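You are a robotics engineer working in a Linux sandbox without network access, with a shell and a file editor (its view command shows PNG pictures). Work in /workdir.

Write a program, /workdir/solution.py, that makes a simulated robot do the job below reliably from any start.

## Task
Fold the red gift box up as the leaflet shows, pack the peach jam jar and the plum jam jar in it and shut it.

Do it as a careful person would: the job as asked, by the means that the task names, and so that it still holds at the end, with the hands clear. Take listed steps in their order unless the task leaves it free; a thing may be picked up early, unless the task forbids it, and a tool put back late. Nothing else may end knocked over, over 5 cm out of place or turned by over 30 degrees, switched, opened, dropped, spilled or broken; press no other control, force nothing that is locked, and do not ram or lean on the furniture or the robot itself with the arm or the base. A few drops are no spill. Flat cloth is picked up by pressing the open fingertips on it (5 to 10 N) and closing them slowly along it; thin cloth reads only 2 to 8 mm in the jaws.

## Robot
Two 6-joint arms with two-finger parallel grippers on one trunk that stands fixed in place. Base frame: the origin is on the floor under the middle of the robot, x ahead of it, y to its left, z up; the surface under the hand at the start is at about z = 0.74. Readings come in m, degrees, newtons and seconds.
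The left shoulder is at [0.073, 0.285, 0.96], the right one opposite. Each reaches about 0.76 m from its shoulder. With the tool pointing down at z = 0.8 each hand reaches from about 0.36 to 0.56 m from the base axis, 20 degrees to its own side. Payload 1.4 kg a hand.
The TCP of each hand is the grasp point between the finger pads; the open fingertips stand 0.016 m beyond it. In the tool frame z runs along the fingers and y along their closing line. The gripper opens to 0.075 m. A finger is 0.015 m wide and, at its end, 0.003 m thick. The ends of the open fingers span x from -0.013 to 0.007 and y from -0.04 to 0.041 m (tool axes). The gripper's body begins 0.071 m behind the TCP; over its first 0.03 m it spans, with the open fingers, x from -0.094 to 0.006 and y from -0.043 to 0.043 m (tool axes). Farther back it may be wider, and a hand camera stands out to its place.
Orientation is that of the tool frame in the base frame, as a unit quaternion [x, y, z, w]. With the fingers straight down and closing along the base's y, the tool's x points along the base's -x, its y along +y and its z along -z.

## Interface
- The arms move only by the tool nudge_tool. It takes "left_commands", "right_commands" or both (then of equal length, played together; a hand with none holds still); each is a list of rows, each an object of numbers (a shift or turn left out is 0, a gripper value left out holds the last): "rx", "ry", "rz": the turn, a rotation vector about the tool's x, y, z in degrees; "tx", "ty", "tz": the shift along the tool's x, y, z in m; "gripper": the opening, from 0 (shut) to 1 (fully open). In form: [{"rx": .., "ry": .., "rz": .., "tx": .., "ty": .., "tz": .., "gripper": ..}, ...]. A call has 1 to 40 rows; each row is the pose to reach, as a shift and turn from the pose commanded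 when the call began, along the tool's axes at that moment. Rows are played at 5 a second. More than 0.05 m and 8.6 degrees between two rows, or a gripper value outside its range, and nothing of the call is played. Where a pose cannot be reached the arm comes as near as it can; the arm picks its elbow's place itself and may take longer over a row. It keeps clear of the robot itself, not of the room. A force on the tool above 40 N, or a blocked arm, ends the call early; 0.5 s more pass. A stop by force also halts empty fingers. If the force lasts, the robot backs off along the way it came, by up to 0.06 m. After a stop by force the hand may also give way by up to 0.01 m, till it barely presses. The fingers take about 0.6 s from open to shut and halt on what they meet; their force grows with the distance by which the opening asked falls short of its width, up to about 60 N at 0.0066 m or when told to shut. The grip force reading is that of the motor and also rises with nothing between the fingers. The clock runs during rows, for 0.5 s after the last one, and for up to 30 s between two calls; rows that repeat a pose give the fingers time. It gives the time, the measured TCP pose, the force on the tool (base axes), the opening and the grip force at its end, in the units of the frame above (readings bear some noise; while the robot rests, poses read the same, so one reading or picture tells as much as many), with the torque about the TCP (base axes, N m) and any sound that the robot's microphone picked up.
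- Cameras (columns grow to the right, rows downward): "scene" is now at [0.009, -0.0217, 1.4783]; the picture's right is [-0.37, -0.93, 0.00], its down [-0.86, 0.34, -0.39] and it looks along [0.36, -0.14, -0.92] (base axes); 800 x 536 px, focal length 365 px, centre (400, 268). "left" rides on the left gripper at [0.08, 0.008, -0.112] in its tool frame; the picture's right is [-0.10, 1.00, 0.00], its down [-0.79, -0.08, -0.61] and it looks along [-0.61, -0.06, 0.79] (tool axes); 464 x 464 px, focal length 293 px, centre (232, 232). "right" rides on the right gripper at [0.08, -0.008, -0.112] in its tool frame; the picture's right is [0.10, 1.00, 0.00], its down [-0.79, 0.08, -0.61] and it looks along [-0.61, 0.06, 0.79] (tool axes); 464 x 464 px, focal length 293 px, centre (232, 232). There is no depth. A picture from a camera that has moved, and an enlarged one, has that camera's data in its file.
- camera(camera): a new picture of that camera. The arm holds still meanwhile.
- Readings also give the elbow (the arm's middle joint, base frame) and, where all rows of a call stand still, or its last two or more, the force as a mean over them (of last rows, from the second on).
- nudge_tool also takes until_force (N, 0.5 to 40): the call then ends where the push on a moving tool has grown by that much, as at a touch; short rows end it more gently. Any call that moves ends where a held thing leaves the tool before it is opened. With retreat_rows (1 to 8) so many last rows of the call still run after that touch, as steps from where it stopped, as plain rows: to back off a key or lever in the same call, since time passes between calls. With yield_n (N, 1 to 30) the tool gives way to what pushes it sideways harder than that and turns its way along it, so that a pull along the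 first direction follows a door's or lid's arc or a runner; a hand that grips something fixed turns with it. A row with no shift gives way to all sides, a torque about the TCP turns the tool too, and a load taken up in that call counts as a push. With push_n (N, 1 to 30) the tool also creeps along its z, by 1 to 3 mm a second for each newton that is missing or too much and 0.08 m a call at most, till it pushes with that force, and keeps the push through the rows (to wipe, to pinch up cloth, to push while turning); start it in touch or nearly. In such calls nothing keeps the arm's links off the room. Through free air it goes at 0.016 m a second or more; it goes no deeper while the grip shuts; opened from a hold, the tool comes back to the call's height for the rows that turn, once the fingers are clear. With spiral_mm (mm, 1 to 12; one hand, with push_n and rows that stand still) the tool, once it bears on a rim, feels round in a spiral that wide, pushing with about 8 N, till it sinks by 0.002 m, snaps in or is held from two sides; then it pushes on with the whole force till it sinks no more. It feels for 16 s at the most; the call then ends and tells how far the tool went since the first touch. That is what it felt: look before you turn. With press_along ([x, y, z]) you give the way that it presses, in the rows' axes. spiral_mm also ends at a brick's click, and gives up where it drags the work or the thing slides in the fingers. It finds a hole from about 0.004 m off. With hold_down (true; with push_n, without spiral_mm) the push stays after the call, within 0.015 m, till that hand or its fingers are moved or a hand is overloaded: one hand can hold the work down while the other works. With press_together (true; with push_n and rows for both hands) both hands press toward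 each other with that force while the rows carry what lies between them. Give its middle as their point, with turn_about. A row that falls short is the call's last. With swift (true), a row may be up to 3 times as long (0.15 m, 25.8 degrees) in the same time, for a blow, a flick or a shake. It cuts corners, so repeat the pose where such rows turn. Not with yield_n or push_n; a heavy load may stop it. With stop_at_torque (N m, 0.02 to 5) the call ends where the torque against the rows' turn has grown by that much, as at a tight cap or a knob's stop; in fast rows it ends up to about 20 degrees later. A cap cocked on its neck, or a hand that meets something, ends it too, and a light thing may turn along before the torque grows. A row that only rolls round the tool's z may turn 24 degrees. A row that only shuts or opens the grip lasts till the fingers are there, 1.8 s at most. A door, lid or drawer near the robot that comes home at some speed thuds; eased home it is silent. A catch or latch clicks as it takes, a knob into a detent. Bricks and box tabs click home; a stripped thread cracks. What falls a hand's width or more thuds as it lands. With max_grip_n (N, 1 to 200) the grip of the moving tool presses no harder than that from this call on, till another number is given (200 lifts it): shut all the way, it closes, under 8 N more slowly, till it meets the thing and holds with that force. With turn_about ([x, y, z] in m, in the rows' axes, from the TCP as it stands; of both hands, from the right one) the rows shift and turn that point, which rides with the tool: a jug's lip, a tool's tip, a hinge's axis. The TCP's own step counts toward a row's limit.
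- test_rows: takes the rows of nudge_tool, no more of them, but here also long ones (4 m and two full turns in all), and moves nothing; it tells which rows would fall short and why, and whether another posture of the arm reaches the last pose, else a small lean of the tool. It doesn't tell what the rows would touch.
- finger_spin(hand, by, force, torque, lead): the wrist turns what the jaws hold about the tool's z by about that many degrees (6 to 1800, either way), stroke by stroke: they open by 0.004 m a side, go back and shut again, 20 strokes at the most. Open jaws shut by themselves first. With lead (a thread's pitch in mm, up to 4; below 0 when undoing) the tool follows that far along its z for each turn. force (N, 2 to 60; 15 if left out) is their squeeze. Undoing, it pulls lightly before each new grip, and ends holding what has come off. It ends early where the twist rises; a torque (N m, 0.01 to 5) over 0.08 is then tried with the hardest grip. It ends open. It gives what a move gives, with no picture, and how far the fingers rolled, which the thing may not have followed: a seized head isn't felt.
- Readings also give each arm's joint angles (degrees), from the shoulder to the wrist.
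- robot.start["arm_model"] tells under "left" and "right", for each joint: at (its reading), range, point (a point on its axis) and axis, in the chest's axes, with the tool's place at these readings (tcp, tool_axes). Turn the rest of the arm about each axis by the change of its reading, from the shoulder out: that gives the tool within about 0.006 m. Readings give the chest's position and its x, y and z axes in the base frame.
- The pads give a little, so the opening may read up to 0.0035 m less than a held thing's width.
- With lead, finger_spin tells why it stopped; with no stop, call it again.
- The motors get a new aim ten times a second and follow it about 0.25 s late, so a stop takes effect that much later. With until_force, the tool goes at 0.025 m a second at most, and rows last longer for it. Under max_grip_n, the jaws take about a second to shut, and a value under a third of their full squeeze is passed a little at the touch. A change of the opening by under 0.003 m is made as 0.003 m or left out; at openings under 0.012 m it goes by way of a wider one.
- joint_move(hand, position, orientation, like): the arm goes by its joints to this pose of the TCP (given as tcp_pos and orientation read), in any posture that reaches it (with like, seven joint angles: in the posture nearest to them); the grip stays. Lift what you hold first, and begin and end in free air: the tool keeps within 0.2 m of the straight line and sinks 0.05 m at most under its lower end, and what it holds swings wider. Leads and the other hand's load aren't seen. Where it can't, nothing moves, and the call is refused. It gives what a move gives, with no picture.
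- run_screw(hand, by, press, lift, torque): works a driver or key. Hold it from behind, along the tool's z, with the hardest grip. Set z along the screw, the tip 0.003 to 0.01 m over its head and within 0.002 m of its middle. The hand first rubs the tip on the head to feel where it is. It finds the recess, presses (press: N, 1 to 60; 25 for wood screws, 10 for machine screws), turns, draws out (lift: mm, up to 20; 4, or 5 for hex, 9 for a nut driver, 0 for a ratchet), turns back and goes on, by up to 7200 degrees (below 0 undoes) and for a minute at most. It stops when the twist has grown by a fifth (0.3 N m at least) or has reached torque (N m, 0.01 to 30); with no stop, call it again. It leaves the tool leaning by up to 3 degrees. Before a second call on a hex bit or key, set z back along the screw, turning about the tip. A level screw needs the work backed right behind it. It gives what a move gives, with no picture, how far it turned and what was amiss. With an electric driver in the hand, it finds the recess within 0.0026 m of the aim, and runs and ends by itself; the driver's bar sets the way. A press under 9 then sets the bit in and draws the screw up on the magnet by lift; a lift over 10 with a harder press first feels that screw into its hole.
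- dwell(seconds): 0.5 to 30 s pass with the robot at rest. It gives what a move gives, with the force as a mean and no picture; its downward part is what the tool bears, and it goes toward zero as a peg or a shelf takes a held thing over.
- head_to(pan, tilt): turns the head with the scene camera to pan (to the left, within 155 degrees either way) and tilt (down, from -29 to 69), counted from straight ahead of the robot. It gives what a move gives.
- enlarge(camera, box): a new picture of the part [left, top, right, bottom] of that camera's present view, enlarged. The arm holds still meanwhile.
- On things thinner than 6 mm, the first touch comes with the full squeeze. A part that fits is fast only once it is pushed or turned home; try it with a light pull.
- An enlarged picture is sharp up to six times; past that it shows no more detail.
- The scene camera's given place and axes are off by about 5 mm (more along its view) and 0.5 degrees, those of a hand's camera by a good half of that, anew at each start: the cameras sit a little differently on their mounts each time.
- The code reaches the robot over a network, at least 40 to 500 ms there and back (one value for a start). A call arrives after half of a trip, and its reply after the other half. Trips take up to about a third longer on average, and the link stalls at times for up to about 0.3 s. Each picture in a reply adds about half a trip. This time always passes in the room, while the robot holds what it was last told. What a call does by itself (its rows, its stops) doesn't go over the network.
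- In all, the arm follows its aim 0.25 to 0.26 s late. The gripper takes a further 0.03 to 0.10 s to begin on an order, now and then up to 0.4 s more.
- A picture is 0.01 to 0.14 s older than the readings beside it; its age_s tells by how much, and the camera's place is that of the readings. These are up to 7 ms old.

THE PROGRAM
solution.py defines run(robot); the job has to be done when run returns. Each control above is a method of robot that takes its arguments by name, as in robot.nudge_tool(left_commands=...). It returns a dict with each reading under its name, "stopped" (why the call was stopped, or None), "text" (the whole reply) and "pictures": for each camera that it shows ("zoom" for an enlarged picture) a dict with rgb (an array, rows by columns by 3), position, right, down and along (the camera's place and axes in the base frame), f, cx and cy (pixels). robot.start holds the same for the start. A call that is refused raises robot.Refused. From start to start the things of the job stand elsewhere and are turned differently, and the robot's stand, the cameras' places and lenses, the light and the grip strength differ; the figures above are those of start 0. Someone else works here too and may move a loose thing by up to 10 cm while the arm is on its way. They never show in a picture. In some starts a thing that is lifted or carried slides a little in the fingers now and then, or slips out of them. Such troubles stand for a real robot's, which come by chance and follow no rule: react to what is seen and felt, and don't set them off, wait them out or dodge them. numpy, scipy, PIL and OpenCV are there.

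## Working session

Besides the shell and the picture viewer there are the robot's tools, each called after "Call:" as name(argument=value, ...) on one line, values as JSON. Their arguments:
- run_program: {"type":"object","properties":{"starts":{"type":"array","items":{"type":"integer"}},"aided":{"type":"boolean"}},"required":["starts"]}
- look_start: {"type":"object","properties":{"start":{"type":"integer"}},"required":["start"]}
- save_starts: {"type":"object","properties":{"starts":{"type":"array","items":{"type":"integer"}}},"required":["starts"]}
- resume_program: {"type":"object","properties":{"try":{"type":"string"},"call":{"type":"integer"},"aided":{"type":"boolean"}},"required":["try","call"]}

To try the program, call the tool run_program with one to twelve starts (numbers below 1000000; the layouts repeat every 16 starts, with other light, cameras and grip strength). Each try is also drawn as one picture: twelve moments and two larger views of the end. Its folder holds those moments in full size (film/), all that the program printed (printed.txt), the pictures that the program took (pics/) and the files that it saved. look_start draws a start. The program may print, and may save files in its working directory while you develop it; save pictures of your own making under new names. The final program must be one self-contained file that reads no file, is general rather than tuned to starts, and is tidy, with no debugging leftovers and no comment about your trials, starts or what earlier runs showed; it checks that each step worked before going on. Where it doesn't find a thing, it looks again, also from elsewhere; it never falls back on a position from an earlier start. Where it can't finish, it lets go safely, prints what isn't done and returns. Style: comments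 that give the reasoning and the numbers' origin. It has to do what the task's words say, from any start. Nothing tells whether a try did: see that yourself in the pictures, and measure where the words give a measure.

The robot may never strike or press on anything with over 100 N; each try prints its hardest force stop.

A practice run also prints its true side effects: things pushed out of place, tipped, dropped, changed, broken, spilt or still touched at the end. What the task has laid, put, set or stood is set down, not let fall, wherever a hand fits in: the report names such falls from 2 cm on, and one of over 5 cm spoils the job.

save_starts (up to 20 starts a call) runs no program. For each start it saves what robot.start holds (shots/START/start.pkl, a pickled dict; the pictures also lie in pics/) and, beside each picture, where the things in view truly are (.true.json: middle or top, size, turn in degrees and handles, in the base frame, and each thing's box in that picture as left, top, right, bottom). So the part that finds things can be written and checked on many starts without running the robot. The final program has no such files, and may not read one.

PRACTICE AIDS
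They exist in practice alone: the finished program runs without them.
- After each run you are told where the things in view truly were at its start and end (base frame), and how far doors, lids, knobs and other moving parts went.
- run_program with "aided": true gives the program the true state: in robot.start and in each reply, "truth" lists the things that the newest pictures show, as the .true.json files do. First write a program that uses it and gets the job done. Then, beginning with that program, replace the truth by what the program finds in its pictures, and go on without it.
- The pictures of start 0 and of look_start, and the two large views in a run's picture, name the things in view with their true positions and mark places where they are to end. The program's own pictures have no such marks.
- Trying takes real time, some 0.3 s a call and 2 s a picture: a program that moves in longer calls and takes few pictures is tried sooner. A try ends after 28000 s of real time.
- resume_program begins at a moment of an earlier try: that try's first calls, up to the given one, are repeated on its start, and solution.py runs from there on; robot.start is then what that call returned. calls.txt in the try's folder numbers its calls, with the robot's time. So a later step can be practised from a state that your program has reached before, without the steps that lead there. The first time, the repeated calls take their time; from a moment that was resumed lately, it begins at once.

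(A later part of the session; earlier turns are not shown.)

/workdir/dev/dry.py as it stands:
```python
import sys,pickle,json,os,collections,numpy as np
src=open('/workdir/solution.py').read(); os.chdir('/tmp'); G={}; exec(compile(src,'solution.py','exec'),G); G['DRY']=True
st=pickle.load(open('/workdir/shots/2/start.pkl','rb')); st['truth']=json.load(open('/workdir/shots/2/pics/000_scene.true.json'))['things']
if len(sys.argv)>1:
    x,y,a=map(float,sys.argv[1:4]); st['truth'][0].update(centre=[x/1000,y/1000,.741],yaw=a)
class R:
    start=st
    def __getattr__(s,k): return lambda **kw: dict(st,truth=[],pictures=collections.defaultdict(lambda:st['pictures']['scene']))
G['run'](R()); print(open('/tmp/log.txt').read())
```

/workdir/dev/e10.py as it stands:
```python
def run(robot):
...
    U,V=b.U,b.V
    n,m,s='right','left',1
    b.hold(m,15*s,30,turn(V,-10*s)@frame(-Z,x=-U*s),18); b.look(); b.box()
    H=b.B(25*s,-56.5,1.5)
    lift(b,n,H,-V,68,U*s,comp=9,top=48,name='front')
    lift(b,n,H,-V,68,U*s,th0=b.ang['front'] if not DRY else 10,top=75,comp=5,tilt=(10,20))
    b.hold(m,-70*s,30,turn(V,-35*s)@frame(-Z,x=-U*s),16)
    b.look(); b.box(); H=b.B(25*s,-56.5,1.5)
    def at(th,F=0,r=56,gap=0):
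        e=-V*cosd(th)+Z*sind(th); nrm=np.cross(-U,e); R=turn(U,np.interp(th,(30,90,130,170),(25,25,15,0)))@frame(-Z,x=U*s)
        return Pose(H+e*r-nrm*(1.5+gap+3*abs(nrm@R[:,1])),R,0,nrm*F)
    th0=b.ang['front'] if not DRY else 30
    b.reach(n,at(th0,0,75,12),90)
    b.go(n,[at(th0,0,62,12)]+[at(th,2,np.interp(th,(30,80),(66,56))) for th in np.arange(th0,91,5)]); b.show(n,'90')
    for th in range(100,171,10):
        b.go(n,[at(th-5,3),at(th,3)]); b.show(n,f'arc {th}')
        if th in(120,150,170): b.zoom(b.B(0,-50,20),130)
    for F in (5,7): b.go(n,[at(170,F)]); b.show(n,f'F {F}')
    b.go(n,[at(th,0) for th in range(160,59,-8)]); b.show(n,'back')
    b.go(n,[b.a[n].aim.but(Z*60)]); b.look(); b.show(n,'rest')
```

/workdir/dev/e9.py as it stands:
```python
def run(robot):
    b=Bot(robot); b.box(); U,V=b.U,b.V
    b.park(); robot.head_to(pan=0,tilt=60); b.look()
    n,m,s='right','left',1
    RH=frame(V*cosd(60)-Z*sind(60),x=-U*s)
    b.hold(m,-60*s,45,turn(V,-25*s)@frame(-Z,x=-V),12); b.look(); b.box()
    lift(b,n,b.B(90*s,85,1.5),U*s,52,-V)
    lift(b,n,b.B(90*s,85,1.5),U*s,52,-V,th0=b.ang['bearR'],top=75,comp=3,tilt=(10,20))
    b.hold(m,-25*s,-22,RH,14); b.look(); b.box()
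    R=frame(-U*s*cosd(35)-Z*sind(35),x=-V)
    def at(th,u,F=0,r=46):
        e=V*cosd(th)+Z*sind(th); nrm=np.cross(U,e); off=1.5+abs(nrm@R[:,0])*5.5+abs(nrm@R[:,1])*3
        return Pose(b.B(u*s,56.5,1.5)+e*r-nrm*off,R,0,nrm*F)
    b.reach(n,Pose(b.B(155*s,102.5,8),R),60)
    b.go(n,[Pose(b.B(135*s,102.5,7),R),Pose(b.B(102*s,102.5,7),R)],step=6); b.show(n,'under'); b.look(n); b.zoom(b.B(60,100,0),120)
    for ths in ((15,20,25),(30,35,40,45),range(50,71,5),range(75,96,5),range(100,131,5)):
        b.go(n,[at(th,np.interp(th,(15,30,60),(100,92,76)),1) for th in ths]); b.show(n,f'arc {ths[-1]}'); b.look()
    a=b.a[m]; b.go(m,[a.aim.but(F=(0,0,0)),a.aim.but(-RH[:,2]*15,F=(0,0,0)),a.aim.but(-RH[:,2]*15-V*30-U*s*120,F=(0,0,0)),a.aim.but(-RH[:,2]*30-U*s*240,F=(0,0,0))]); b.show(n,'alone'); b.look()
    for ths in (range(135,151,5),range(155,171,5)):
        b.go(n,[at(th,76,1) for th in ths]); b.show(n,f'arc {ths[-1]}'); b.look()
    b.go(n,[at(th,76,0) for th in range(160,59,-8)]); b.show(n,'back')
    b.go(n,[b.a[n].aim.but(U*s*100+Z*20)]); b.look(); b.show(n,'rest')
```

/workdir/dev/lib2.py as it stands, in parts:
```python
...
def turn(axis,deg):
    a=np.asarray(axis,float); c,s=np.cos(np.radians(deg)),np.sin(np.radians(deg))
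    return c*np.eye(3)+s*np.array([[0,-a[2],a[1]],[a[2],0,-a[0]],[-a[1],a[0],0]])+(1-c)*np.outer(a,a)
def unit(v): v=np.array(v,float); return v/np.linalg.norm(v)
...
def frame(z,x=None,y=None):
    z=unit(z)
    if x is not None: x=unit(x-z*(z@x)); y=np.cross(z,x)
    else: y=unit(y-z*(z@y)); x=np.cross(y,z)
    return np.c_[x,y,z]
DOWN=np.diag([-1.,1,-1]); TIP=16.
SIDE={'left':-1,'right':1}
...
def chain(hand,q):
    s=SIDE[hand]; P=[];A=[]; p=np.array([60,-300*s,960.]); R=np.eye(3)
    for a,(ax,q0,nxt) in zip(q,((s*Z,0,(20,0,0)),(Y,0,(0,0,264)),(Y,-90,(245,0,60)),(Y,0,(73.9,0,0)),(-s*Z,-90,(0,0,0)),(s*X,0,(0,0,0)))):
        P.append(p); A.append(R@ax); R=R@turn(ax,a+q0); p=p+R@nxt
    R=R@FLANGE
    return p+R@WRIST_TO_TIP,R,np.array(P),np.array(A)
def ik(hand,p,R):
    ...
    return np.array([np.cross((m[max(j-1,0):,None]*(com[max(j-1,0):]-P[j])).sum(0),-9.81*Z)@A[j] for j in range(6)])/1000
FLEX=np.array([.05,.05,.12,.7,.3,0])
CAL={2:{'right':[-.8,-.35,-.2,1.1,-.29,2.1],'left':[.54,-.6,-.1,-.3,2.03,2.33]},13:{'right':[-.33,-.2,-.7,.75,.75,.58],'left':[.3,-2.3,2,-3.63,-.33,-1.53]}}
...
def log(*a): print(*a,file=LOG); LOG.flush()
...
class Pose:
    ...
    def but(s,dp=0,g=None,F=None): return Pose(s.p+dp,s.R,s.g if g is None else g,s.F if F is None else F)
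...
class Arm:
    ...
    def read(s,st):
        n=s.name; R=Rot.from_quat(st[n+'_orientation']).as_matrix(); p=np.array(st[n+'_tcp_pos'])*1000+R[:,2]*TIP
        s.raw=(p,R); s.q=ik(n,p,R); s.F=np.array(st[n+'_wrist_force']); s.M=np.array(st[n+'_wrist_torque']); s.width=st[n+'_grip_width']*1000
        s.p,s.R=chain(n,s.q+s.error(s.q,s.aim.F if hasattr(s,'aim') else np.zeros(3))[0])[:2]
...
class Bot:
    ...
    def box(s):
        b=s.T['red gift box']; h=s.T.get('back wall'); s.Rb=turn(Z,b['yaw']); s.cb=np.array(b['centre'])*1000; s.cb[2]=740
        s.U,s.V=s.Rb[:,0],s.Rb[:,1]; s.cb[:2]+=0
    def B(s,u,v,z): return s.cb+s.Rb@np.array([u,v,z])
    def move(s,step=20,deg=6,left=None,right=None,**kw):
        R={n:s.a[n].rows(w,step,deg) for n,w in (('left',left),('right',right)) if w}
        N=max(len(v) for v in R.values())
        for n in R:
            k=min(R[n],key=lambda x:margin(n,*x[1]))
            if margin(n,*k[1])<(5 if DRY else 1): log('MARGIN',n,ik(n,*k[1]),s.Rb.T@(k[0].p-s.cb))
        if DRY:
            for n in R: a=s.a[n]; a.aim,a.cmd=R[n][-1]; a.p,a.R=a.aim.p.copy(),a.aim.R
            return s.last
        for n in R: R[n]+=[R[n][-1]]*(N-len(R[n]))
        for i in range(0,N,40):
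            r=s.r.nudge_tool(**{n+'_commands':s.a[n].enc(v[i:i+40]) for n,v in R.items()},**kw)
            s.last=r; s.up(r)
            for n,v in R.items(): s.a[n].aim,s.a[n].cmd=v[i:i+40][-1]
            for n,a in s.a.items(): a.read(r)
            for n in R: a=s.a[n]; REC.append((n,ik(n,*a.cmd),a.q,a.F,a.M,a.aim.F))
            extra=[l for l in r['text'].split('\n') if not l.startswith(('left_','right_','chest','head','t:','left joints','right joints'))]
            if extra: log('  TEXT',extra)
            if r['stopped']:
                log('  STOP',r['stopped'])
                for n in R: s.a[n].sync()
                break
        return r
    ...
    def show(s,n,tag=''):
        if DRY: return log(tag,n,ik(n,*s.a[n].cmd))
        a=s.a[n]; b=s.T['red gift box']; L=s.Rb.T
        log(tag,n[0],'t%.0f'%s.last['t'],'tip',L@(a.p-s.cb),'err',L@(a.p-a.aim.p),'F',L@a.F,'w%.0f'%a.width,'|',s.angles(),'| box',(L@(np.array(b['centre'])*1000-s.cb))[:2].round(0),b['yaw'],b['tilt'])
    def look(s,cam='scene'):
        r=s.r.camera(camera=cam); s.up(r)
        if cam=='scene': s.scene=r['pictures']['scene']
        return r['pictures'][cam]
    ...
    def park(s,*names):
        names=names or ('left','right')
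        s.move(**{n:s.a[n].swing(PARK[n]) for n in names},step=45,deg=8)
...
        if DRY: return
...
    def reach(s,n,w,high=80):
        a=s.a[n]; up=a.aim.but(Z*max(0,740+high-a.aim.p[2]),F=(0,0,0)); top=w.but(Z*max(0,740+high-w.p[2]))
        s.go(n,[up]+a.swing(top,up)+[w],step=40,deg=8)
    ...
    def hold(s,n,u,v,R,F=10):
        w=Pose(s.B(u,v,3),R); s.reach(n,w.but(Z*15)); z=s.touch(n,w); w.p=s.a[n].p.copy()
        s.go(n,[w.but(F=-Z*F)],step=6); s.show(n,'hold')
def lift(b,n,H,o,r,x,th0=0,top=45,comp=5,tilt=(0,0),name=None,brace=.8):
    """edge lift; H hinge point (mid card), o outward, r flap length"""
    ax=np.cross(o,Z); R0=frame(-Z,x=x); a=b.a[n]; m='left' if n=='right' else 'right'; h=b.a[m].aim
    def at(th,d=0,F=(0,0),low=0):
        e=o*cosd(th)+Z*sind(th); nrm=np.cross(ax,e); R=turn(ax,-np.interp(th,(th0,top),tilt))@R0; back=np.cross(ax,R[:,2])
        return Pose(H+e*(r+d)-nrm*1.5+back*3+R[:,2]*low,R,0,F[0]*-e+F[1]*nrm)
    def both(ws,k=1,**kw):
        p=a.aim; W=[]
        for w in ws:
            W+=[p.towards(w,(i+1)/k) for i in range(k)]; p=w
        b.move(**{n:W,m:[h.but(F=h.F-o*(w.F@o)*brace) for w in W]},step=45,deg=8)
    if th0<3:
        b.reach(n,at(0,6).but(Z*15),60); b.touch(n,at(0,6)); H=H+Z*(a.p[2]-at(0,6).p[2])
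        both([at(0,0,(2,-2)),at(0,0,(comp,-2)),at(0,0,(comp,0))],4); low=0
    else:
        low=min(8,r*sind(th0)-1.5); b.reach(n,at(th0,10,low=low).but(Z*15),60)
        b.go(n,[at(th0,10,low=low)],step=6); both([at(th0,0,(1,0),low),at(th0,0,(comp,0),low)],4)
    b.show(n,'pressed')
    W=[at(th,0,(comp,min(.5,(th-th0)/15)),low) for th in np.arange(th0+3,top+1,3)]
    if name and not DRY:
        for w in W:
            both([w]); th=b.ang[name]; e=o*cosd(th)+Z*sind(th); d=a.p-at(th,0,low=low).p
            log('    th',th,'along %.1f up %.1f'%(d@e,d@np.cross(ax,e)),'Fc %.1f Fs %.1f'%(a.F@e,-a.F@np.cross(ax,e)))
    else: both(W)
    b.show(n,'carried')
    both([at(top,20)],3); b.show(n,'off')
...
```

```bash
cd /workdir; python3 - <<'EOF'
s=open('dev/lib2.py').read()
s=s.replace("    def reach(s,n,w,high=80):","""    def resync(s,n):
        a=s.a[n]; p,R=a.cmd
        if DRY: return
        q=ik(n,p,R); r=s.r.joint_move(hand=n,position=((p-R[:,2]*TIP)/1000).tolist(),orientation=Rot.from_matrix(R).as_quat().tolist(),like=[*q[:2],0,*q[2:]])
        s.last=r; a.read(r); log('resync',n,a.p-a.aim.p,r['t'])
    def begin(s):
        s.park(); s.resync('left'); s.resync('right'); s.r.head_to(pan=0,tilt=60); s.look(); s.box()
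    def reach(s,n,w,high=80):""")
s+='''def drag(b,goal,yaw,N=4,half=85):
    c=b.cb.copy(); goal=np.array([*goal,740.]); d=yaw-b.T['red gift box']['yaw']
    def at(n,f,F=0,z=0):
        s=SIDE[n]; arm=turn(Z,d*(f-.5))@(-Y*s*half); p=c+(goal-c)*f+arm+Z*(3+z)
        v=goal-c+np.cross(Z,arm)*np.radians(d)
        return Pose(p,turn(X,20*s)@DOWN,0,F*(-Z+.35*unit(v)))
    for n in SIDE: b.reach(n,at(n,0,0,15))
    b.move(**{n:[at(n,0,0,5)] for n in SIDE}); b.move(**{n:[at(n,0,0,0).but(F=-Z*N)] for n in SIDE},step=3)
    b.move(**{n:[at(n,f,N) for f in np.linspace(0,1,8)]+[at(n,1,0).but(F=-Z*N),at(n,1,0,0)] for n in SIDE},step=8)
    for n in SIDE: b.show(n,'dragged')
    b.move(**{n:[at(n,1,0,80)] for n in SIDE})
'''
open('dev/lib2.py','w').write(s)
s=open('dev/e10.py').read()
s=s.replace("b=Bot(robot); b.box(); U,V=b.U,b.V\n    b.park(); robot.head_to(pan=0,tilt=60); b.look()","b=Bot(robot); b.begin()\n    if not DRY: drag(b,(410,0),-90); b.park(); b.look(); b.show('left','after'); b.box()\n    U,V=b.U,b.V")
open('dev/e10.py','w').write(s)
EOF
cat dev/lib2.py dev/e10.py > solution.py; python3 dev/dry.py 410 0 -90 | head -20
```

```text
touch left [ 40.1  62.9  60.   51.2  80.3 -51.2]
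hold left [ 40.1  68.9  63.3  51.3  79.4 -51.2]
touch right [ 56.6  41.5 103.1  34.2  90.1 -36.3]
pressed right [ 54.   40.8 100.   26.6  98.4 -39.3]
carried right [ 52.1  38.8  94.8  38.   94.9 -41.1]
off right [ 54.9  34.6  96.4  47.5  90.3 -38. ]
pressed right [ 58.6  37.5 108.   22.6 103.  -34.9]
carried right [ 57.   33.  106.4  28.1 106.1 -37.2]
off right [ 58.2  28.1 104.6  34.5 107.1 -36.3]
touch left [ 22.5  44.2 100.8  20.8  56.6 -64.9]
hold left [ 22.5  48.9 103.6  25.1  61.9 -64.9]
90 right [ 56.7  32.1 107.   22.6 112.4 -38.8]
arc 100 right [ 54.5  33.7 103.4  24.6 110.4 -40.6]
arc 110 right [ 52.5  35.8  99.8  27.4 107.6 -42.1]
arc 120 right [ 50.7  38.2  96.   30.2 105.  -43.5]
arc 130 right [ 49.1  41.   92.2  33.  102.5 -44.8]
arc 140 right [ 47.3  44.6  87.   37.4  99.2 -46.2]
arc 150 right [ 45.7  48.5  81.6  41.9  96.  -47.4]
arc 160 right [ 44.3  52.6  76.   46.5  93.  -48.6]
arc 170 right [ 43.2  57.   70.2  51.3  90.1 -49.7]
```

Call:
run_program(starts=[2], aided=true)

```text
start 2: the program ran to its end; ended at 110 s after 68 calls; force stops 0; side effects: jam box is still touched; picture: runs/017_start2/film.png
truly, at the start (base frame, m): red gift box middle [0.408, -0.059, 0.741], turned -94.0 degrees; peach jam jar middle [0.488, 0.273, 0.761], turned -65.0 degrees; red gift box inside top [0.412, -0.059, 0.743], turned -94.0 degrees; plum jam jar middle [0.243, -0.339, 0.761], turned -74.0 degrees; red gift box right front ear middle [0.312, -0.168, 0.741], turned to -0.0 degrees (shut 90.0, open 0.0); red gift box right wall top middle [0.397, -0.223, 0.741], turned to 0.0 degrees (shut 90.0, open 0.0); red gift box right inner wall middle [0.395, -0.26, 0.741], turned to 0.0 degrees (shut 90.0, open 0.0); red gift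 box right outer wall middle [0.4, -0.186, 0.741], turned to -0.0 degrees (shut 90.0, open 0.0); red gift box right back ear middle [0.489, -0.179, 0.741], turned to 0.0 degrees (shut 90.0, open 0.0); red gift box front wall middle [0.318, -0.053, 0.741], turned to 0.0 degrees (shut 90.0, open 0.0); red gift box back wall middle [0.498, -0.064, 0.741], turned to -0.0 degrees (shut 90.0, open 0.0); red gift box right lid wing middle [0.58, -0.177, 0.741], turned to 0.0 degrees (shut 90.0, open 0.0); red gift box left front ear middle [0.326, 0.062, 0.741], turned to -0.0 degrees (shut 90.0, open 0.0); red gift box lid middle [0.587, -0.07, 0.741], turned to -0.0 degrees (shut 90.0, open 0.0); red gift box left outer wall middle [0.416, 0.069, 0.741], turned to -0.0 degrees (shut 90.0, open 0.0); red gift box left back ear middle [0.504, 0.051, 0.741], turned to 0.0 degrees (shut 90.0, open 0.0)
truly, at the end (base frame, m): red gift box middle [0.407, -0.012, 0.741], turned -94.0 degrees; peach jam jar middle [0.488, 0.273, 0.761], turned -65.0 degrees; red gift box inside top [0.411, -0.012, 0.743], turned -94.0 degrees; plum jam jar middle [0.243, -0.339, 0.761], turned -74.0 degrees; red gift box left outer wall middle [0.417, 0.115, 0.741], turned to 0.0 degrees (shut 90.0, open 0.0); red gift box left back ear middle [0.505, 0.096, 0.742], turned to 0.0 degrees (shut 90.0, open 0.0); red gift box left wall top middle [0.42, 0.153, 0.742], turned to 0.0 degrees (shut 90.0, open 0.0); red gift box back wall middle [0.497, -0.019, 0.741], turned to 0.0 degrees (shut 90.0, open 0.0); red gift box left front ear middle [0.327, 0.11, 0.742], turned to 0.0 degrees (shut 90.0, open 0.0); red gift box left inner wall middle [0.422, 0.189, 0.742], turned to -0.0 degrees (shut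 90.0, open 0.0); red gift box front wall middle [0.317, -0.005, 0.742], turned to 0.0 degrees (shut 90.0, open 0.0); red gift box left lid wing middle [0.594, 0.082, 0.742], turned to 0.0 degrees (shut 90.0, open 0.0); red gift box lid middle [0.586, -0.025, 0.741], turned to -0.0 degrees (shut 90.0, open 0.0); red gift box right back ear middle [0.487, -0.133, 0.742], turned to 0.0 degrees (shut 90.0, open 0.0); red gift box right outer wall middle [0.397, -0.139, 0.742], turned to -0.0 degrees (shut 90.0, open 0.0); red gift box right wall top middle [0.395, -0.176, 0.741], turned to -0.0 degrees (shut 90.0, open 0.0)
truly, parts that move: red gift box right front ear turns from 90 (shut) to 0 (open) degrees: -0 at the start, -0 to -0 on the way, 0 at the end; red gift box right wall top turns from 90 (shut) to 0 (open) degrees: 0 at the start, 0 to 0 on the way, -0 at the end; red gift box right inner wall turns from 90 (shut) to 0 (open) degrees: 0 at the start, 0 to 0 on the way, 0 at the end; red gift box right outer wall turns from 90 (shut) to 0 (open) degrees: -0 at the start, -0 to -0 on the way, -0 at the end; red gift box right back ear turns from 90 (shut) to 0 (open) degrees: 0 at the start, 0 to 0 on the way, 0 at the end; red gift box front wall turns from 90 (shut) to 0 (open) degrees: 0 at the start, 0 to 0 on the way, 0 at the end; red gift box back wall turns from 90 (shut) to 0 (open) degrees: -0 at the start, -0 to -0 on the way, 0 at the end; red gift box right lid wing turns from 90 (shut) to 0 (open) degrees: 0 at the start, 0 to 0 on the way, 0 at the end
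```

```bash
cd /workdir; cut -c1-200 $(ls -d runs/* | tail -1)/log.txt | uniq
```

```text
resync left [0.2 0.3 0.8] 4.0
resync right [ 0.4 -0.1  0.4] 4.8
dragged l t22 tip [-140.7  -11.2    3.1] err [ 2.8 -0.2  0.1] F [-0.2  1.1  0.8] w0 |  | box [-46.  -2.] -94.0 0
dragged r t22 tip [27.7  5.6  3.1] err [ 2.2 -1.1  0.1] F [1.4 0.6 0.4] w0 |  | box [-46.  -2.] -94.0 0
after l t28 tip [-517.5 -171.9  213.3] err [ 0.5  2.7 -1.7] F [-0.9  0.  -0.9] w0 |  | box [-46.  -2.] -94.0 0
touch l t36 tip [15.3 29.7  4.8] err [ 0.3 -0.3  3.8] F [-0.   0.7  2.5] w0 |  | box [0. 0.] -94.0 0
hold l t39 tip [16.7 31.9  6.8] err [1.4 2.2 2. ] F [ 1.1  0.4 19. ] w0 |  | box [0. 0.] -94.0 0
  TEXT ['right hand out of reach, approached as far as the arm can: row 17 (row 17: the arm would meet the other arm; short by 0.005 m and 1.0 degrees)']
touch r t46 tip [157.5 -31.9  96.6] err [132.5 101.6  98.6] F [-0.1 -0.1  1.5] w0 |  | box [0. 0.] -94.0 0
pressed r t49 tip [184.3  16.4 201.1] err [159.3 143.9 104.5] F [-0.1 -0.5 -0.3] w0 |  | box [0. 0.] -94.0 0
    th 0.0 along -143.8 up 106.3 Fc -0.6 Fs 0.2
    th 0.0 along -144.5 up 109.7 Fc 1.5 Fs 0.3
    th 0.0 along -144.0 up 112.9 Fc 1.0 Fs 0.5
    th 0.0 along -144.8 up 117.0 Fc 0.2 Fs -0.5
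    th 0.0 along -144.3 up 118.1 Fc 0.3 Fs 0.3
    th 0.0 along -144.0 up 121.4 Fc 0.2 Fs -0.5
    th 0.0 along -143.8 up 123.3 Fc 1.8 Fs 1.2
    th 0.0 along -144.1 up 126.4 Fc 0.6 Fs 0.1
    th 0.0 along -144.2 up 128.3 Fc 0.7 Fs 0.8
    th 0.0 along -145.1 up 129.9 Fc 0.3 Fs -0.5
    th 0.0 along -145.4 up 132.0 Fc 1.2 Fs 0.9
    th 0.0 along -144.7 up 134.3 Fc 0.8 Fs 0.2
    th 0.0 along -145.0 up 135.3 Fc 2.7 Fs 1.2
    th 0.0 along -146.6 up 136.7 Fc 0.1 Fs 0.4
    th 0.0 along -146.6 up 138.5 Fc 1.3 Fs 0.1
    th 0.0 along -146.0 up 139.7 Fc 2.4 Fs 1.4
carried r t62 tip [187.4  18.5 236.3] err [162.4 124.6  88.6] F [ 1.9 -2.4 -1.4] w0 |  | box [0. 0.] -94.0 0
off r t63 tip [168.7 -22.4 257.6] err [143.7  97.1  95. ] F [-0.  -0.9  0.1] w0 |  | box [0. 0.] -94.0 0
  TEXT ['right hand out of reach, approached as far as the arm can: row 11 (row 11: the arm would meet the other arm; short by 0.013 m and 0.0 degrees)', 'the right forearm leant on something, up to 7
  TEXT ['right hand out of reach, approached as far as the arm can: row 1 (row 1: the arm would meet the other arm; short by 0.003 m and 0.0 degrees)', 'the right forearm leant on something, up to 4 N
  TEXT ['right hand out of reach, approached as far as the arm can: row 2 (row 2: the arm would meet the other arm; short by 0.003 m and 0.0 degrees)', 'the right forearm leant on something, up to 4 N
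touch r t68 tip [150.9 -24.5 134.4] err [125.9 109.  137. ] F [-0.4 -0.3  1.4] w0 |  | box [0. 0.] -94.0 0
  TEXT ['the right forearm leant on something, up to 4 N']
pressed r t71 tip [171.9  -5.7 270.7] err [146.9 121.8 136.3] F [ 0.1 -0.3  0.8] w0 |  | box [0. 0.] -94.0 0
  TEXT ['right hand out of reach, approached as far as the arm can: row 20 (row 20: joint 4 at its end (1 is at the shoulder); short by 0.003 m and 0.0 degrees)']
carried r t76 tip [182.5   4.  314.8] err [157.5  82.4 114.1] F [ 1.1 -1.  -0.7] w0 |  | box [0. 0.] -94.0 0
  TEXT ['right hand out of reach, approached as far as the arm can: row 1 (row 1: joint 4 at its end (1 is at the shoulder); short by 0.009 m and 0.0 degrees)']
off r t76 tip [182.6   4.8 313.1] err [157.6  88.4  93. ] F [ 2.  -1.8 -1.7] w0 |  | box [0. 0.] -94.0 0
touch l t84 tip [-71.4  18.3   6. ] err [ -1.4 -11.7   5. ] F [-1.4 -1.5  5.8] w0 |  | box [-1. -2.] -94.0 0
hold l t87 tip [-69.8  19.1   7.5] err [1.6 0.8 1.5] F [ 0.8  0.9 16.1] w0 |  | box [-1. -2.] -94.0 0
90 r t95 tip [197.   32.1 157.4] err [172.   92.8  99.9] F [ 0.8 -0.6  0.6] w0 |  | box [0. 0.] -94.0 0
arc 100 r t96 tip [203.3  45.4 157.3] err [178.3  96.1  99.9] F [ 1.4 -1.4 -1.4] w0 |  | box [0. 0.] -94.0 0
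arc 110 r t97 tip [207.3  52.  154.2] err [182.3  92.9  98.8] F [ 1.7 -2.1 -0.1] w0 |  | box [0. 0.] -94.0 0
arc 120 r t98 tip [213.5  58.5 148.1] err [188.5  90.   96.4] F [-0.2 -1.8  0.3] w0 |  | box [0. 0.] -94.0 0
arc 130 r t99 tip [217.   64.1 141.5] err [192.   87.   95.1] F [ 0.8 -0.7  0.4] w0 |  | box [0. 0.] -94.0 0
arc 140 r t100 tip [220.9  69.6 132.9] err [195.9  85.   93.2] F [ 0.9 -1.4  0.2] w0 |  | box [0. 0.] -94.0 0
arc 150 r t101 tip [222.4  72.3 122.9] err [197.4  81.6  91.1] F [ 0.9 -1.8 -0.3] w0 |  | box [0. 0.] -94.0 0
arc 160 r t102 tip [224.2  74.5 113.3] err [199.2  79.2  90.4] F [ 1.4 -2.1 -0.7] w0 |  | box [0. 0.] -94.0 0
arc 170 r t103 tip [223.4  74.3 102. ] err [198.4  76.   88.8] F [ 0.4 -1.5 -1.2] w0 |  | box [0. 0.] -94.0 0
F 5 r t104 tip [223.7  75.   98.4] err [198.7  76.7  85.2] F [-0.3  0.2  0.3] w0 |  | box [0. 0.] -94.0 0
F 7 r t105 tip [225.3  74.4  92.9] err [200.3  76.1  79.7] F [ 0.5 -0.3  0.3] w0 |  | box [0. 0.] -94.0 0
back r t108 tip [178.6   4.4 142.9] err [153.6  89.5  93. ] F [ 0.1  0.3 -0.3] w0 |  | box [0. 0.] -94.0 0
rest r t110 tip [179.6   4.  202.1] err [154.6  89.1  92.2] F [-0.   0.5 -0.4] w0 |  | box [0. 0.] -94.0 0
```

```bash
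cd /workdir; python3 - <<'EOF'
s=open('dev/lib2.py').read()
s=s.replace("FLEX=np.array","""HAND=np.array([(0,0,-8,8),(-12,0,-28,20),(-25,0,-52,34),(-69,24,-84,30),(-69,-24,-84,30),(-19,24,-84,30),(-19,-24,-84,30),(-44,0,-115,34),(-44,0,-145,38),(10,0,-128,12),(45,0,-132,12),(90,0,-135,24)])
def balls(hand,w):
    p,R,P,A=chain(hand,ik(hand,w.p,w.R)); f=np.linspace(0,1,6)[:,None]
    c=np.vstack([p+HAND[:,:3]@R.T,P[4],P[3]+(P[2]-P[3])*f,P[2]+(P[1]-P[2])*f[1:]])
    return c,np.r_[HAND[:,3],52,52,48,45,45,55,65,55,45,45,45,45]
def clearance(l,r):
    (a,ra),(b,rb)=balls('left',l),balls('right',r)
    return (np.linalg.norm(a[:,None]-b,axis=2)-ra[:,None]-rb).min()
FLEX=np.array""",1)
s=s.replace("        if DRY:\n            for n in R: a=s.a[n]","""        gap=min(clearance(*[R[n][min(i,len(R[n])-1)][0] if n in R else s.a[n].aim for n in ('left','right')]) for i in range(N))
        if gap<20: log('CLEARANCE',gap)
        if gap<0 and not DRY: raise RuntimeError('arms would meet')
        if DRY:
            for n in R: a=s.a[n]""")
s=s.replace("            if extra: log('  TEXT',extra)\n","            if extra: log('  TEXT',extra)\n            if 'out of reach' in r['text']: raise RuntimeError('fell short')\n")
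s=s.replace("def drag(b,goal,yaw,N=4,half=85):","def drag(b,goal,yaw,N=4,half=85,step=8):").replace("at(n,1,0,0)] for n in SIDE},step=8)","at(n,1,0,0)] for n in SIDE},step=step)")
s=s.replace("""    b.move(**{n:[at(n,f,N) for f in np.linspace(0,1,8)]+[at(n,1,0).but(F=-Z*N),at(n,1,0,0)] for n in SIDE},step=step)
""","""    b.move(**{n:[at(n,f,N) for f in np.linspace(0,1,8)] for n in SIDE},step=step)
    for n in SIDE: b.show(n,'dragging')
    b.move(**{n:[at(n,1,0).but(F=-Z*N),at(n,1,0,0)] for n in SIDE},step=step)
""")
open('dev/lib2.py','w').write(s)
s=open('dev/e10.py').read()
s=s.replace("if not DRY: drag(b,(410,0),-90); b.park(); b.look(); b.show('left','after'); b.box()","""for N,goal,yaw in ((10,(400,0),-94),(10,(400,0),-70),(10,(410,0),-90)):
        if not DRY: drag(b,goal,yaw,N); b.look(); b.box(); log('box',b.cb,b.T['red gift box']['yaw'])
    b.park(); b.look()""")
s=s.replace("b.hold(m,15*s,30,turn(V,-10*s)@frame(-Z,x=-U*s),18)","b.hold(m,0*s,30,turn(V,-35*s)@frame(-Z,x=-V),18)").replace("b.B(25*s","b.B(22*s")
s=s.replace("lift(b,n,H,-V,68,U*s,","lift(b,n,H,-V,68,turn(V,25*s)@frame(-Z,x=U*s),").replace("@frame(-Z,x=U*s)\n","@turn(V,25*s)@frame(-Z,x=U*s)\n")
s=s.replace("b.hold(m,-70*s,30,turn(V,-35*s)@frame(-Z,x=-U*s),16)","b.hold(m,-70*s,35,turn(V,-35*s)@frame(-Z,x=-V),16)")
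open('dev/e10.py','w').write(s)
s=open('dev/lib2.py').read()
s=s.replace("R0=frame(-Z,x=x); a=b.a[n]; m=","R0=x; a=b.a[n]; m=").replace("back=np.cross(ax,R[:,2])\n        return Pose(H+e*(r+d)-nrm*1.5+back*3+R[:,2]*low,R,0,F[0]*-e+F[1]*nrm)","back=R[:,1]*np.sign(R[:,1]@o)\n        return Pose(H+e*(r+d)-nrm*1.5+back*3-R[:,0]*5.5*np.clip(-R0[2,0]*5,-1,1)+np.cross(back,ax)*low,R,0,F[0]*-e+F[1]*nrm)")
open('dev/lib2.py','w').write(s)
EOF
cat dev/lib2.py dev/e10.py > solution.py; python3 dev/dry.py 410 0 -90 | head -20; python3 -c "
import numpy as np
o=np.array([1,0,0.]);Z=np.array([0,0,1.]);print(np.cross(o,np.cross(o,Z)))"
```

```text
touch left [24.2 56.9 82.4 25.1 57.5 26.8]
hold left [24.2 62.6 85.6 27.7 68.3 24.4]
touch right [ 49.4  29.  126.8   4.4  74.2 -40.7]
pressed right [ 46.7  28.2 123.1  -5.2  81.4 -43.7]
carried right [ 44.6  24.6 118.1  12.8  79.1 -45.7]
off right [ 47.6  19.8 119.7  20.   73.5 -42.5]
pressed right [ 51.7  25.1 131.6  -9.7  86.7 -41.8]
carried right [ 50.   19.4 129.8   0.7  88.9 -46.3]
off right [ 51.3  13.2 127.9   5.5  88.6 -45.6]
touch left [15.8 54.2 87.5 27.8 55.5 17.1]
hold left [15.8 58.8 89.9 27.9 65.2 15. ]
90 right [ 49.1  19.  130.9  -9.1  92.3 -49.6]
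arc 100 right [ 46.6  20.6 127.1  -5.9  90.1 -50.7]
arc 110 right [ 44.6  22.7 123.4  -2.   87.4 -51.4]
arc 120 right [ 42.7  25.3 119.7   1.7  84.8 -52.1]
arc 130 right [ 41.1  28.1 116.    5.3  82.3 -52.8]
arc 140 right [ 39.3  31.7 111.2  10.3  79.1 -53.4]
arc 150 right [ 37.7  35.5 106.3  15.2  76.2 -53.9]
arc 160 right [ 36.4  39.4 101.4  20.1  73.4 -54.4]
arc 170 right [ 35.3  43.4  96.6  24.8  70.8 -54.9]
[ 0.  0. -1.]
```

Call:
run_program(starts=[2], aided=true)

```text
start 2: the program ran to its end; ended at 148 s after 86 calls; force stops 1, the hardest at 44 N; side effects: jam box is still touched; picture: runs/018_start2/film.png
truly, at the start (base frame, m): red gift box middle [0.408, -0.059, 0.741], turned -94.0 degrees; peach jam jar middle [0.488, 0.273, 0.761], turned -65.0 degrees; red gift box inside top [0.412, -0.059, 0.743], turned -94.0 degrees; plum jam jar middle [0.243, -0.339, 0.761], turned -74.0 degrees; red gift box right front ear middle [0.312, -0.168, 0.741], turned to -0.0 degrees (shut 90.0, open 0.0); red gift box right wall top middle [0.397, -0.223, 0.741], turned to 0.0 degrees (shut 90.0, open 0.0); red gift box right inner wall middle [0.395, -0.26, 0.741], turned to 0.0 degrees (shut 90.0, open 0.0); red gift box right outer wall middle [0.4, -0.186, 0.741], turned to -0.0 degrees (shut 90.0, open 0.0); red gift box right back ear middle [0.489, -0.179, 0.741], turned to 0.0 degrees (shut 90.0, open 0.0); red gift box front wall middle [0.318, -0.053, 0.741], turned to 0.0 degrees (shut 90.0, open 0.0); red gift box back wall middle [0.498, -0.064, 0.741], turned to -0.0 degrees (shut 90.0, open 0.0); red gift box right lid wing middle [0.58, -0.177, 0.741], turned to 0.0 degrees (shut 90.0, open 0.0); red gift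 box left front ear middle [0.326, 0.062, 0.741], turned to -0.0 degrees (shut 90.0, open 0.0); red gift box lid middle [0.587, -0.07, 0.741], turned to -0.0 degrees (shut 90.0, open 0.0); red gift box left outer wall middle [0.416, 0.069, 0.741], turned to -0.0 degrees (shut 90.0, open 0.0); red gift box left back ear middle [0.504, 0.051, 0.741], turned to 0.0 degrees (shut 90.0, open 0.0)
truly, at the end (base frame, m): red gift box middle [0.418, 0.002, 0.741], turned -77.0 degrees; peach jam jar middle [0.488, 0.273, 0.761], turned -65.0 degrees; red gift box inside top [0.422, 0.003, 0.743], turned -77.0 degrees; plum jam jar middle [0.243, -0.339, 0.761], turned -74.0 degrees; red gift box left outer wall middle [0.389, 0.126, 0.741], turned to -0.0 degrees (shut 90.0, open 0.0); red gift box left back ear middle [0.478, 0.134, 0.742], turned to 0.0 degrees (shut 90.0, open 0.0); red gift box left wall top middle [0.38, 0.162, 0.742], turned to 0.0 degrees (shut 90.0, open 0.0); red gift box back wall middle [0.506, 0.023, 0.742], turned to 0.0 degrees (shut 90.0, open 0.0); red gift box front wall middle [0.33, -0.019, 0.742], turned to 0.4 degrees (shut 90.0, open 0.0); red gift box left front ear middle [0.305, 0.093, 0.742], turned to 0.0 degrees (shut 90.0, open 0.0); red gift box left inner wall middle [0.372, 0.198, 0.742], turned to 0.0 degrees (shut 90.0, open 0.0); red gift box left lid wing middle [0.568, 0.147, 0.742], turned to 0.0 degrees (shut 90.0, open 0.0); red gift box right front ear middle [0.358, -0.131, 0.742], turned to 0.0 degrees (shut 90.0, open 0.0); red gift box lid middle [0.593, 0.043, 0.742], turned to -0.0 degrees (shut 90.0, open 0.0); red gift box right outer wall middle [0.447, -0.122, 0.742], turned to 0.0 degrees (shut 90.0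, open 0.0); red gift box right back ear middle [0.531, -0.09, 0.742], turned to 0.0 degrees (shut 90.0, open 0.0)
truly, parts that move: red gift box right front ear turns from 90 (shut) to 0 (open) degrees: -0 at the start, -0 to -0 on the way, 0 at the end; red gift box right wall top turns from 90 (shut) to 0 (open) degrees: 0 at the start, 0 to 0 on the way, 0 at the end; red gift box right inner wall turns from 90 (shut) to 0 (open) degrees: 0 at the start, 0 to 0 on the way, -0 at the end; red gift box right outer wall turns from 90 (shut) to 0 (open) degrees: -0 at the start, -0 to 0.1 on the way, 0 at the end; red gift box right back ear turns from 90 (shut) to 0 (open) degrees: 0 at the start, 0 to 0 on the way, 0 at the end; red gift box front wall turns from 90 (shut) to 0 (open) degrees: 0 at the start, 0 to 0.4 on the way, 0.4 at the end; red gift box back wall turns from 90 (shut) to 0 (open) degrees: -0 at the start, -0 to -0 on the way, 0 at the end; red gift box right lid wing turns from 90 (shut) to 0 (open) degrees: 0 at the start, 0 to 0 on the way, 0 at the end
```

```bash
cd /workdir; cut -c1-200 $(ls -d runs/* | tail -1)/log.txt | uniq
```

```text
resync left [-0.2  1.1  1.4] 4.0
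resync right [ 0.5 -0.1  0.1] 4.8
dragging l t23 tip [-138.7  -14.     3.5] err [4.4 4.  0.5] F [ 3.   1.  11.1] w0 |  | box [-41.  -8.] -94.0 0
dragging r t23 tip [43.5 -0.9  2.8] err [17.   5.3 -0.2] F [4.9 0.9 8.6] w0 |  | box [-41.  -8.] -94.0 0
dragged l t26 tip [-141.8  -18.9    3.9] err [ 1.3 -0.8  0.9] F [ 0.7  1.9 -0.7] w0 |  | box [-43.  -8.] -94.0 0
dragged r t26 tip [27.7 -4.9  4.1] err [1.2 1.3 1.1] F [0.3 0.  0.6] w0 |  | box [-43.  -8.] -94.0 0
box [403. -16. 740.] -94.0
dragging l t38 tip [-97.5 -14.7   4.1] err [-0.1 12.9  1.1] F [-0.3  4.5 10.9] w0 |  | box [-10.  -2.] -81.0 0
dragging r t38 tip [75.4  5.5  2.3] err [  9.4 -13.9  -0.7] F [ 3.3 -4.9  7.9] w0 |  | box [-10.  -2.] -81.0 0
dragged l t41 tip [-98.9 -26.6   4.5] err [-1.4  1.   1.5] F [ 1.2  1.9 -0.8] w0 |  | box [-11.  -2.] -81.0 0
dragged r t41 tip [67.6 16.8  3.3] err [ 1.6 -2.5  0.3] F [ 1.3 -1.4  1.1] w0 |  | box [-11.  -2.] -81.0 0
box [402.  -5. 740.] -81.0
dragging l t53 tip [-92.6  17.3   2.7] err [ -6.2 -11.2  -0.3] F [-0.4 -6.1  9.2] w0 |  | box [-2.  4.] -83.0 0
dragging r t53 tip [82.5 -7.8  3.1] err [3.6 3.4 0.1] F [2.6 1.3 7.5] w0 |  | box [-2.  4.] -83.0 0
dragged l t55 tip [-87.2  25.8   3.9] err [-0.9 -2.8  0.9] F [ 0.5  0.7 -0.5] w0 |  | box [-2.  4.] -84.0 0
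dragged r t55 tip [ 81.3 -11.7   3.7] err [ 2.3 -0.5  0.7] F [ 0.1 -0.   0.1] w0 |  | box [-2.  4.] -84.0 0
box [406.  -2. 740.] -84.0
touch l t69 tip [-0.5 29.   3.4] err [-0.5 -1.   2.4] F [-0.8 -0.   2.7] w0 |  | box [0. 0.] -84.0 0
hold l t72 tip [ 0.6 31.9  4.5] err [1.1 2.9 1.1] F [ 0.6 -0.1 20.1] w0 |  | box [0. 0.] -84.0 0
touch r t81 tip [  19.3 -135.     3.5] err [ 2.3 -1.5  3.1] F [0.8 0.3 5.3] w0 |  | box [0. 0.] -84.0 0
  TEXT ['stops so far: 1', 'stopped in row 12 (left hand): the arm was blocked (hand on something outside); the commanded pose is now the measured one']
  STOP stopped in row 12 (left hand): the arm was blocked (hand on something outside); the commanded pose is now the measured one
pressed r t84 tip [  24.3 -142.2    1.5] err [0. 0. 0.] F [-1.2 -1.4  0.3] w0 |  | box [0. 0.] -84.0 0
  TEXT ['stops so far: 2', 'stopped in row 4 (left hand): the arm was blocked (hand on something outside); the commanded pose is now the measured one']
  STOP stopped in row 4 (left hand): the arm was blocked (hand on something outside); the commanded pose is now the measured one
    th -0.0 along 16.9 up -2.1 Fc 1.2 Fs -2.2
  TEXT ['stops so far: 3', 'stopped in row 4 (left hand): the arm was blocked (hand on something outside); the commanded pose is now the measured one']
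  STOP stopped in row 4 (left hand): the arm was blocked (hand on something outside); the commanded pose is now the measured one
    th 0.0 along -79.6 up 35.9 Fc -0.7 Fs 0.9
  TEXT ['stops so far: 4', 'stopped in row 4 (left hand): the arm was blocked (hand on something outside); the commanded pose is now the measured one']
  STOP stopped in row 4 (left hand): the arm was blocked (hand on something outside); the commanded pose is now the measured one
    th 0.0 along -70.7 up 34.8 Fc 0.2 Fs 0.5
  TEXT ['stops so far: 5', 'stopped in row 4 (left hand): the arm was blocked (hand on something outside); the commanded pose is now the measured one']
  STOP stopped in row 4 (left hand): the arm was blocked (hand on something outside); the commanded pose is now the measured one
    th 0.0 along -67.8 up 34.4 Fc -0.5 Fs -0.4
  TEXT ['stops so far: 6', 'stopped in row 4 (left hand): the arm was blocked (hand on something outside); the commanded pose is now the measured one']
  STOP stopped in row 4 (left hand): the arm was blocked (hand on something outside); the commanded pose is now the measured one
    th 0.0 along -66.4 up 36.3 Fc -0.0 Fs 0.8
  TEXT ['stops so far: 6']
    th 0.0 along -65.8 up 37.7 Fc 0.6 Fs 0.4
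  TEXT ['stops so far: 6']
    th 0.0 along -64.9 up 39.9 Fc -0.4 Fs 1.8
  TEXT ['stops so far: 6']
    th 0.0 along -64.1 up 41.4 Fc 0.8 Fs 0.6
  TEXT ['stops so far: 6']
    th 0.0 along -64.1 up 43.9 Fc 0.2 Fs 0.3
  TEXT ['stops so far: 6']
    th 0.0 along -62.7 up 44.1 Fc 1.3 Fs -0.3
  TEXT ['stops so far: 6']
    th 0.0 along -61.5 up 45.3 Fc 1.5 Fs 0.2
  TEXT ['stops so far: 6']
    th 0.0 along -60.5 up 46.3 Fc 1.1 Fs -0.2
  TEXT ['stops so far: 6']
    th 0.0 along -60.8 up 48.0 Fc 1.4 Fs 0.3
  TEXT ['stops so far: 6']
    th 0.0 along -59.3 up 48.1 Fc -0.3 Fs 0.8
  TEXT ['stops so far: 6']
    th 0.0 along -59.7 up 51.0 Fc -2.0 Fs 0.5
  TEXT ['stops so far: 6']
    th 0.0 along -59.3 up 51.3 Fc 1.5 Fs -0.8
carried r t103 tip [ 21.2 -68.2  54.8] err [ 4.2 37.9  0.3] F [ 1.5 -1.5  0.8] w0 |  | box [-3.  0.] -83.0 0
  TEXT ['stops so far: 6']
off r t104 tip [  17.  -117.6   68.2] err [-0.1  1.9 -1.1] F [-0.2  0.6 -0.2] w0 |  | box [-3.  0.] -83.0 0
  TEXT ['stops so far: 6']
touch r t110 tip [  18.7 -134.1    3.7] err [ 1.7 -0.3  3.9] F [ 1.4 -1.9  8.4] w0 |  | box [-3.  0.] -83.0 0
  TEXT ['stops so far: 6']
pressed r t113 tip [  22.7 -129.6    2.6] err [ 5.7 -1.8 -1.1] F [ 1.2 -5.2  1.1] w0 |  | box [-3.  0.] -83.0 0
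  TEXT ['stops so far: 6']
carried r t118 tip [ 28.8 -84.6  59.2] err [ 11.7  -5.4 -10.7] F [ 0.6 -0.7  0.2] w0 |  | box [-3.  0.] -83.0 0
  TEXT ['stops so far: 6']
off r t120 tip [ 19.7 -84.9  86.8] err [ 2.7 -0.6 -2.3] F [-0.7 -0.3 -0.4] w0 |  | box [-3.  0.] -83.0 0
  TEXT ['stops so far: 6']
touch l t125 tip [-74.7  28.8   2.1] err [-4.7 -6.2  1.1] F [-1.7 -1.3  4.3] w0 |  | box [-8. -3.] -83.0 0
  TEXT ['stops so far: 6']
hold l t129 tip [-75.2  31.2   3.2] err [-0.5  2.4  1.1] F [ 1.5  0.6 17.8] w0 |  | box [-8. -3.] -83.0 0
  TEXT ['stops so far: 6']
  TEXT ['stops so far: 7, the hardest at 44 N', 'stopped in row 2 (right hand): the force on the tool passed its limit at 44 N (the readings are from after the stop); the commanded pose is now the mea
  STOP stopped in row 2 (right hand): the force on the tool passed its limit at 44 N (the readings are from after the stop); the commanded pose is now the measured one
90 r t132 tip [  21.5 -128.8    6.4] err [0. 0. 0.] F [0.1 0.7 1.4] w0 |  | box [ 6. 15.] -77.0 0
  TEXT ['stops so far: 7, the hardest at 44 N']
arc 100 r t134 tip [ 19.6 -34.9  64.4] err [-2.5 15.8  7. ] F [ 0.   0.  -0.8] w0 |  | box [ 6. 15.] -77.0 0
  TEXT ['stops so far: 7, the hardest at 44 N']
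arc 110 r t135 tip [ 21.5 -27.9  58.1] err [-0.8 13.   2.6] F [ 0.1 -0.4  1. ] w0 |  | box [ 6. 15.] -77.0 0
  TEXT ['stops so far: 7, the hardest at 44 N']
arc 120 r t136 tip [ 22.8 -20.3  51.2] err [ 0.4 11.2 -0.6] F [-0.1 -1.1  0.4] w0 |  | box [ 6. 15.] -77.0 0
  TEXT ['stops so far: 7, the hardest at 44 N']
arc 130 r t137 tip [ 24.2 -14.3  43.6] err [ 1.6  8.7 -2.9] F [ 0.2 -0.7  0. ] w0 |  | box [ 6. 15.] -77.0 0
  TEXT ['stops so far: 7, the hardest at 44 N']
arc 140 r t138 tip [25.  -9.6 34. ] err [ 2.3  5.9 -5.7] F [ 0.2 -0.1  0.6] w0 |  | box [ 6. 15.] -77.0 0
  TEXT ['stops so far: 7, the hardest at 44 N']
arc 150 r t139 tip [26.  -6.9 23.3] err [ 3.1  2.5 -8.4] F [ 1.1 -2.6  1.6] w0 |  | box [ 6. 15.] -77.0 0
  TEXT ['stops so far: 7, the hardest at 44 N']
arc 160 r t140 tip [26.4 -5.8 12.2] err [  3.5  -1.1 -10.7] F [ 0.4 -1.1  0.7] w0 |  | box [ 6. 15.] -77.0 0
  TEXT ['stops so far: 7, the hardest at 44 N']
arc 170 r t141 tip [27.  -5.   5.4] err [ 4.  -3.3 -7.9] F [ 0.1 -1.5  2.3] w0 |  | box [ 6. 15.] -77.0 0
  TEXT ['stops so far: 7, the hardest at 44 N']
F 5 r t142 tip [27.  -4.5  5.6] err [ 4.1 -2.8 -7.6] F [-0.3 -0.7  6.2] w0 |  | box [ 6. 15.] -77.0 0
  TEXT ['stops so far: 7, the hardest at 44 N']
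F 7 r t143 tip [26.6 -4.4  5.9] err [ 3.6 -2.7 -7.3] F [-0.6  0.3  6.3] w0 |  | box [ 6. 15.] -77.0 0
  TEXT ['stops so far: 7, the hardest at 44 N']
back r t146 tip [ 22.7 -86.4  43.2] err [ 1.2 -1.4 -6.7] F [-0.3  1.  -0.9] w0 |  | box [ 6. 15.] -77.0 0
  TEXT ['stops so far: 7, the hardest at 44 N']
rest r t147 tip [ 20.7 -85.5 102.2] err [-0.8 -0.4 -7.6] F [-0.8  1.9 -1.3] w0 |  | box [ 6. 15.] -77.0 0
```

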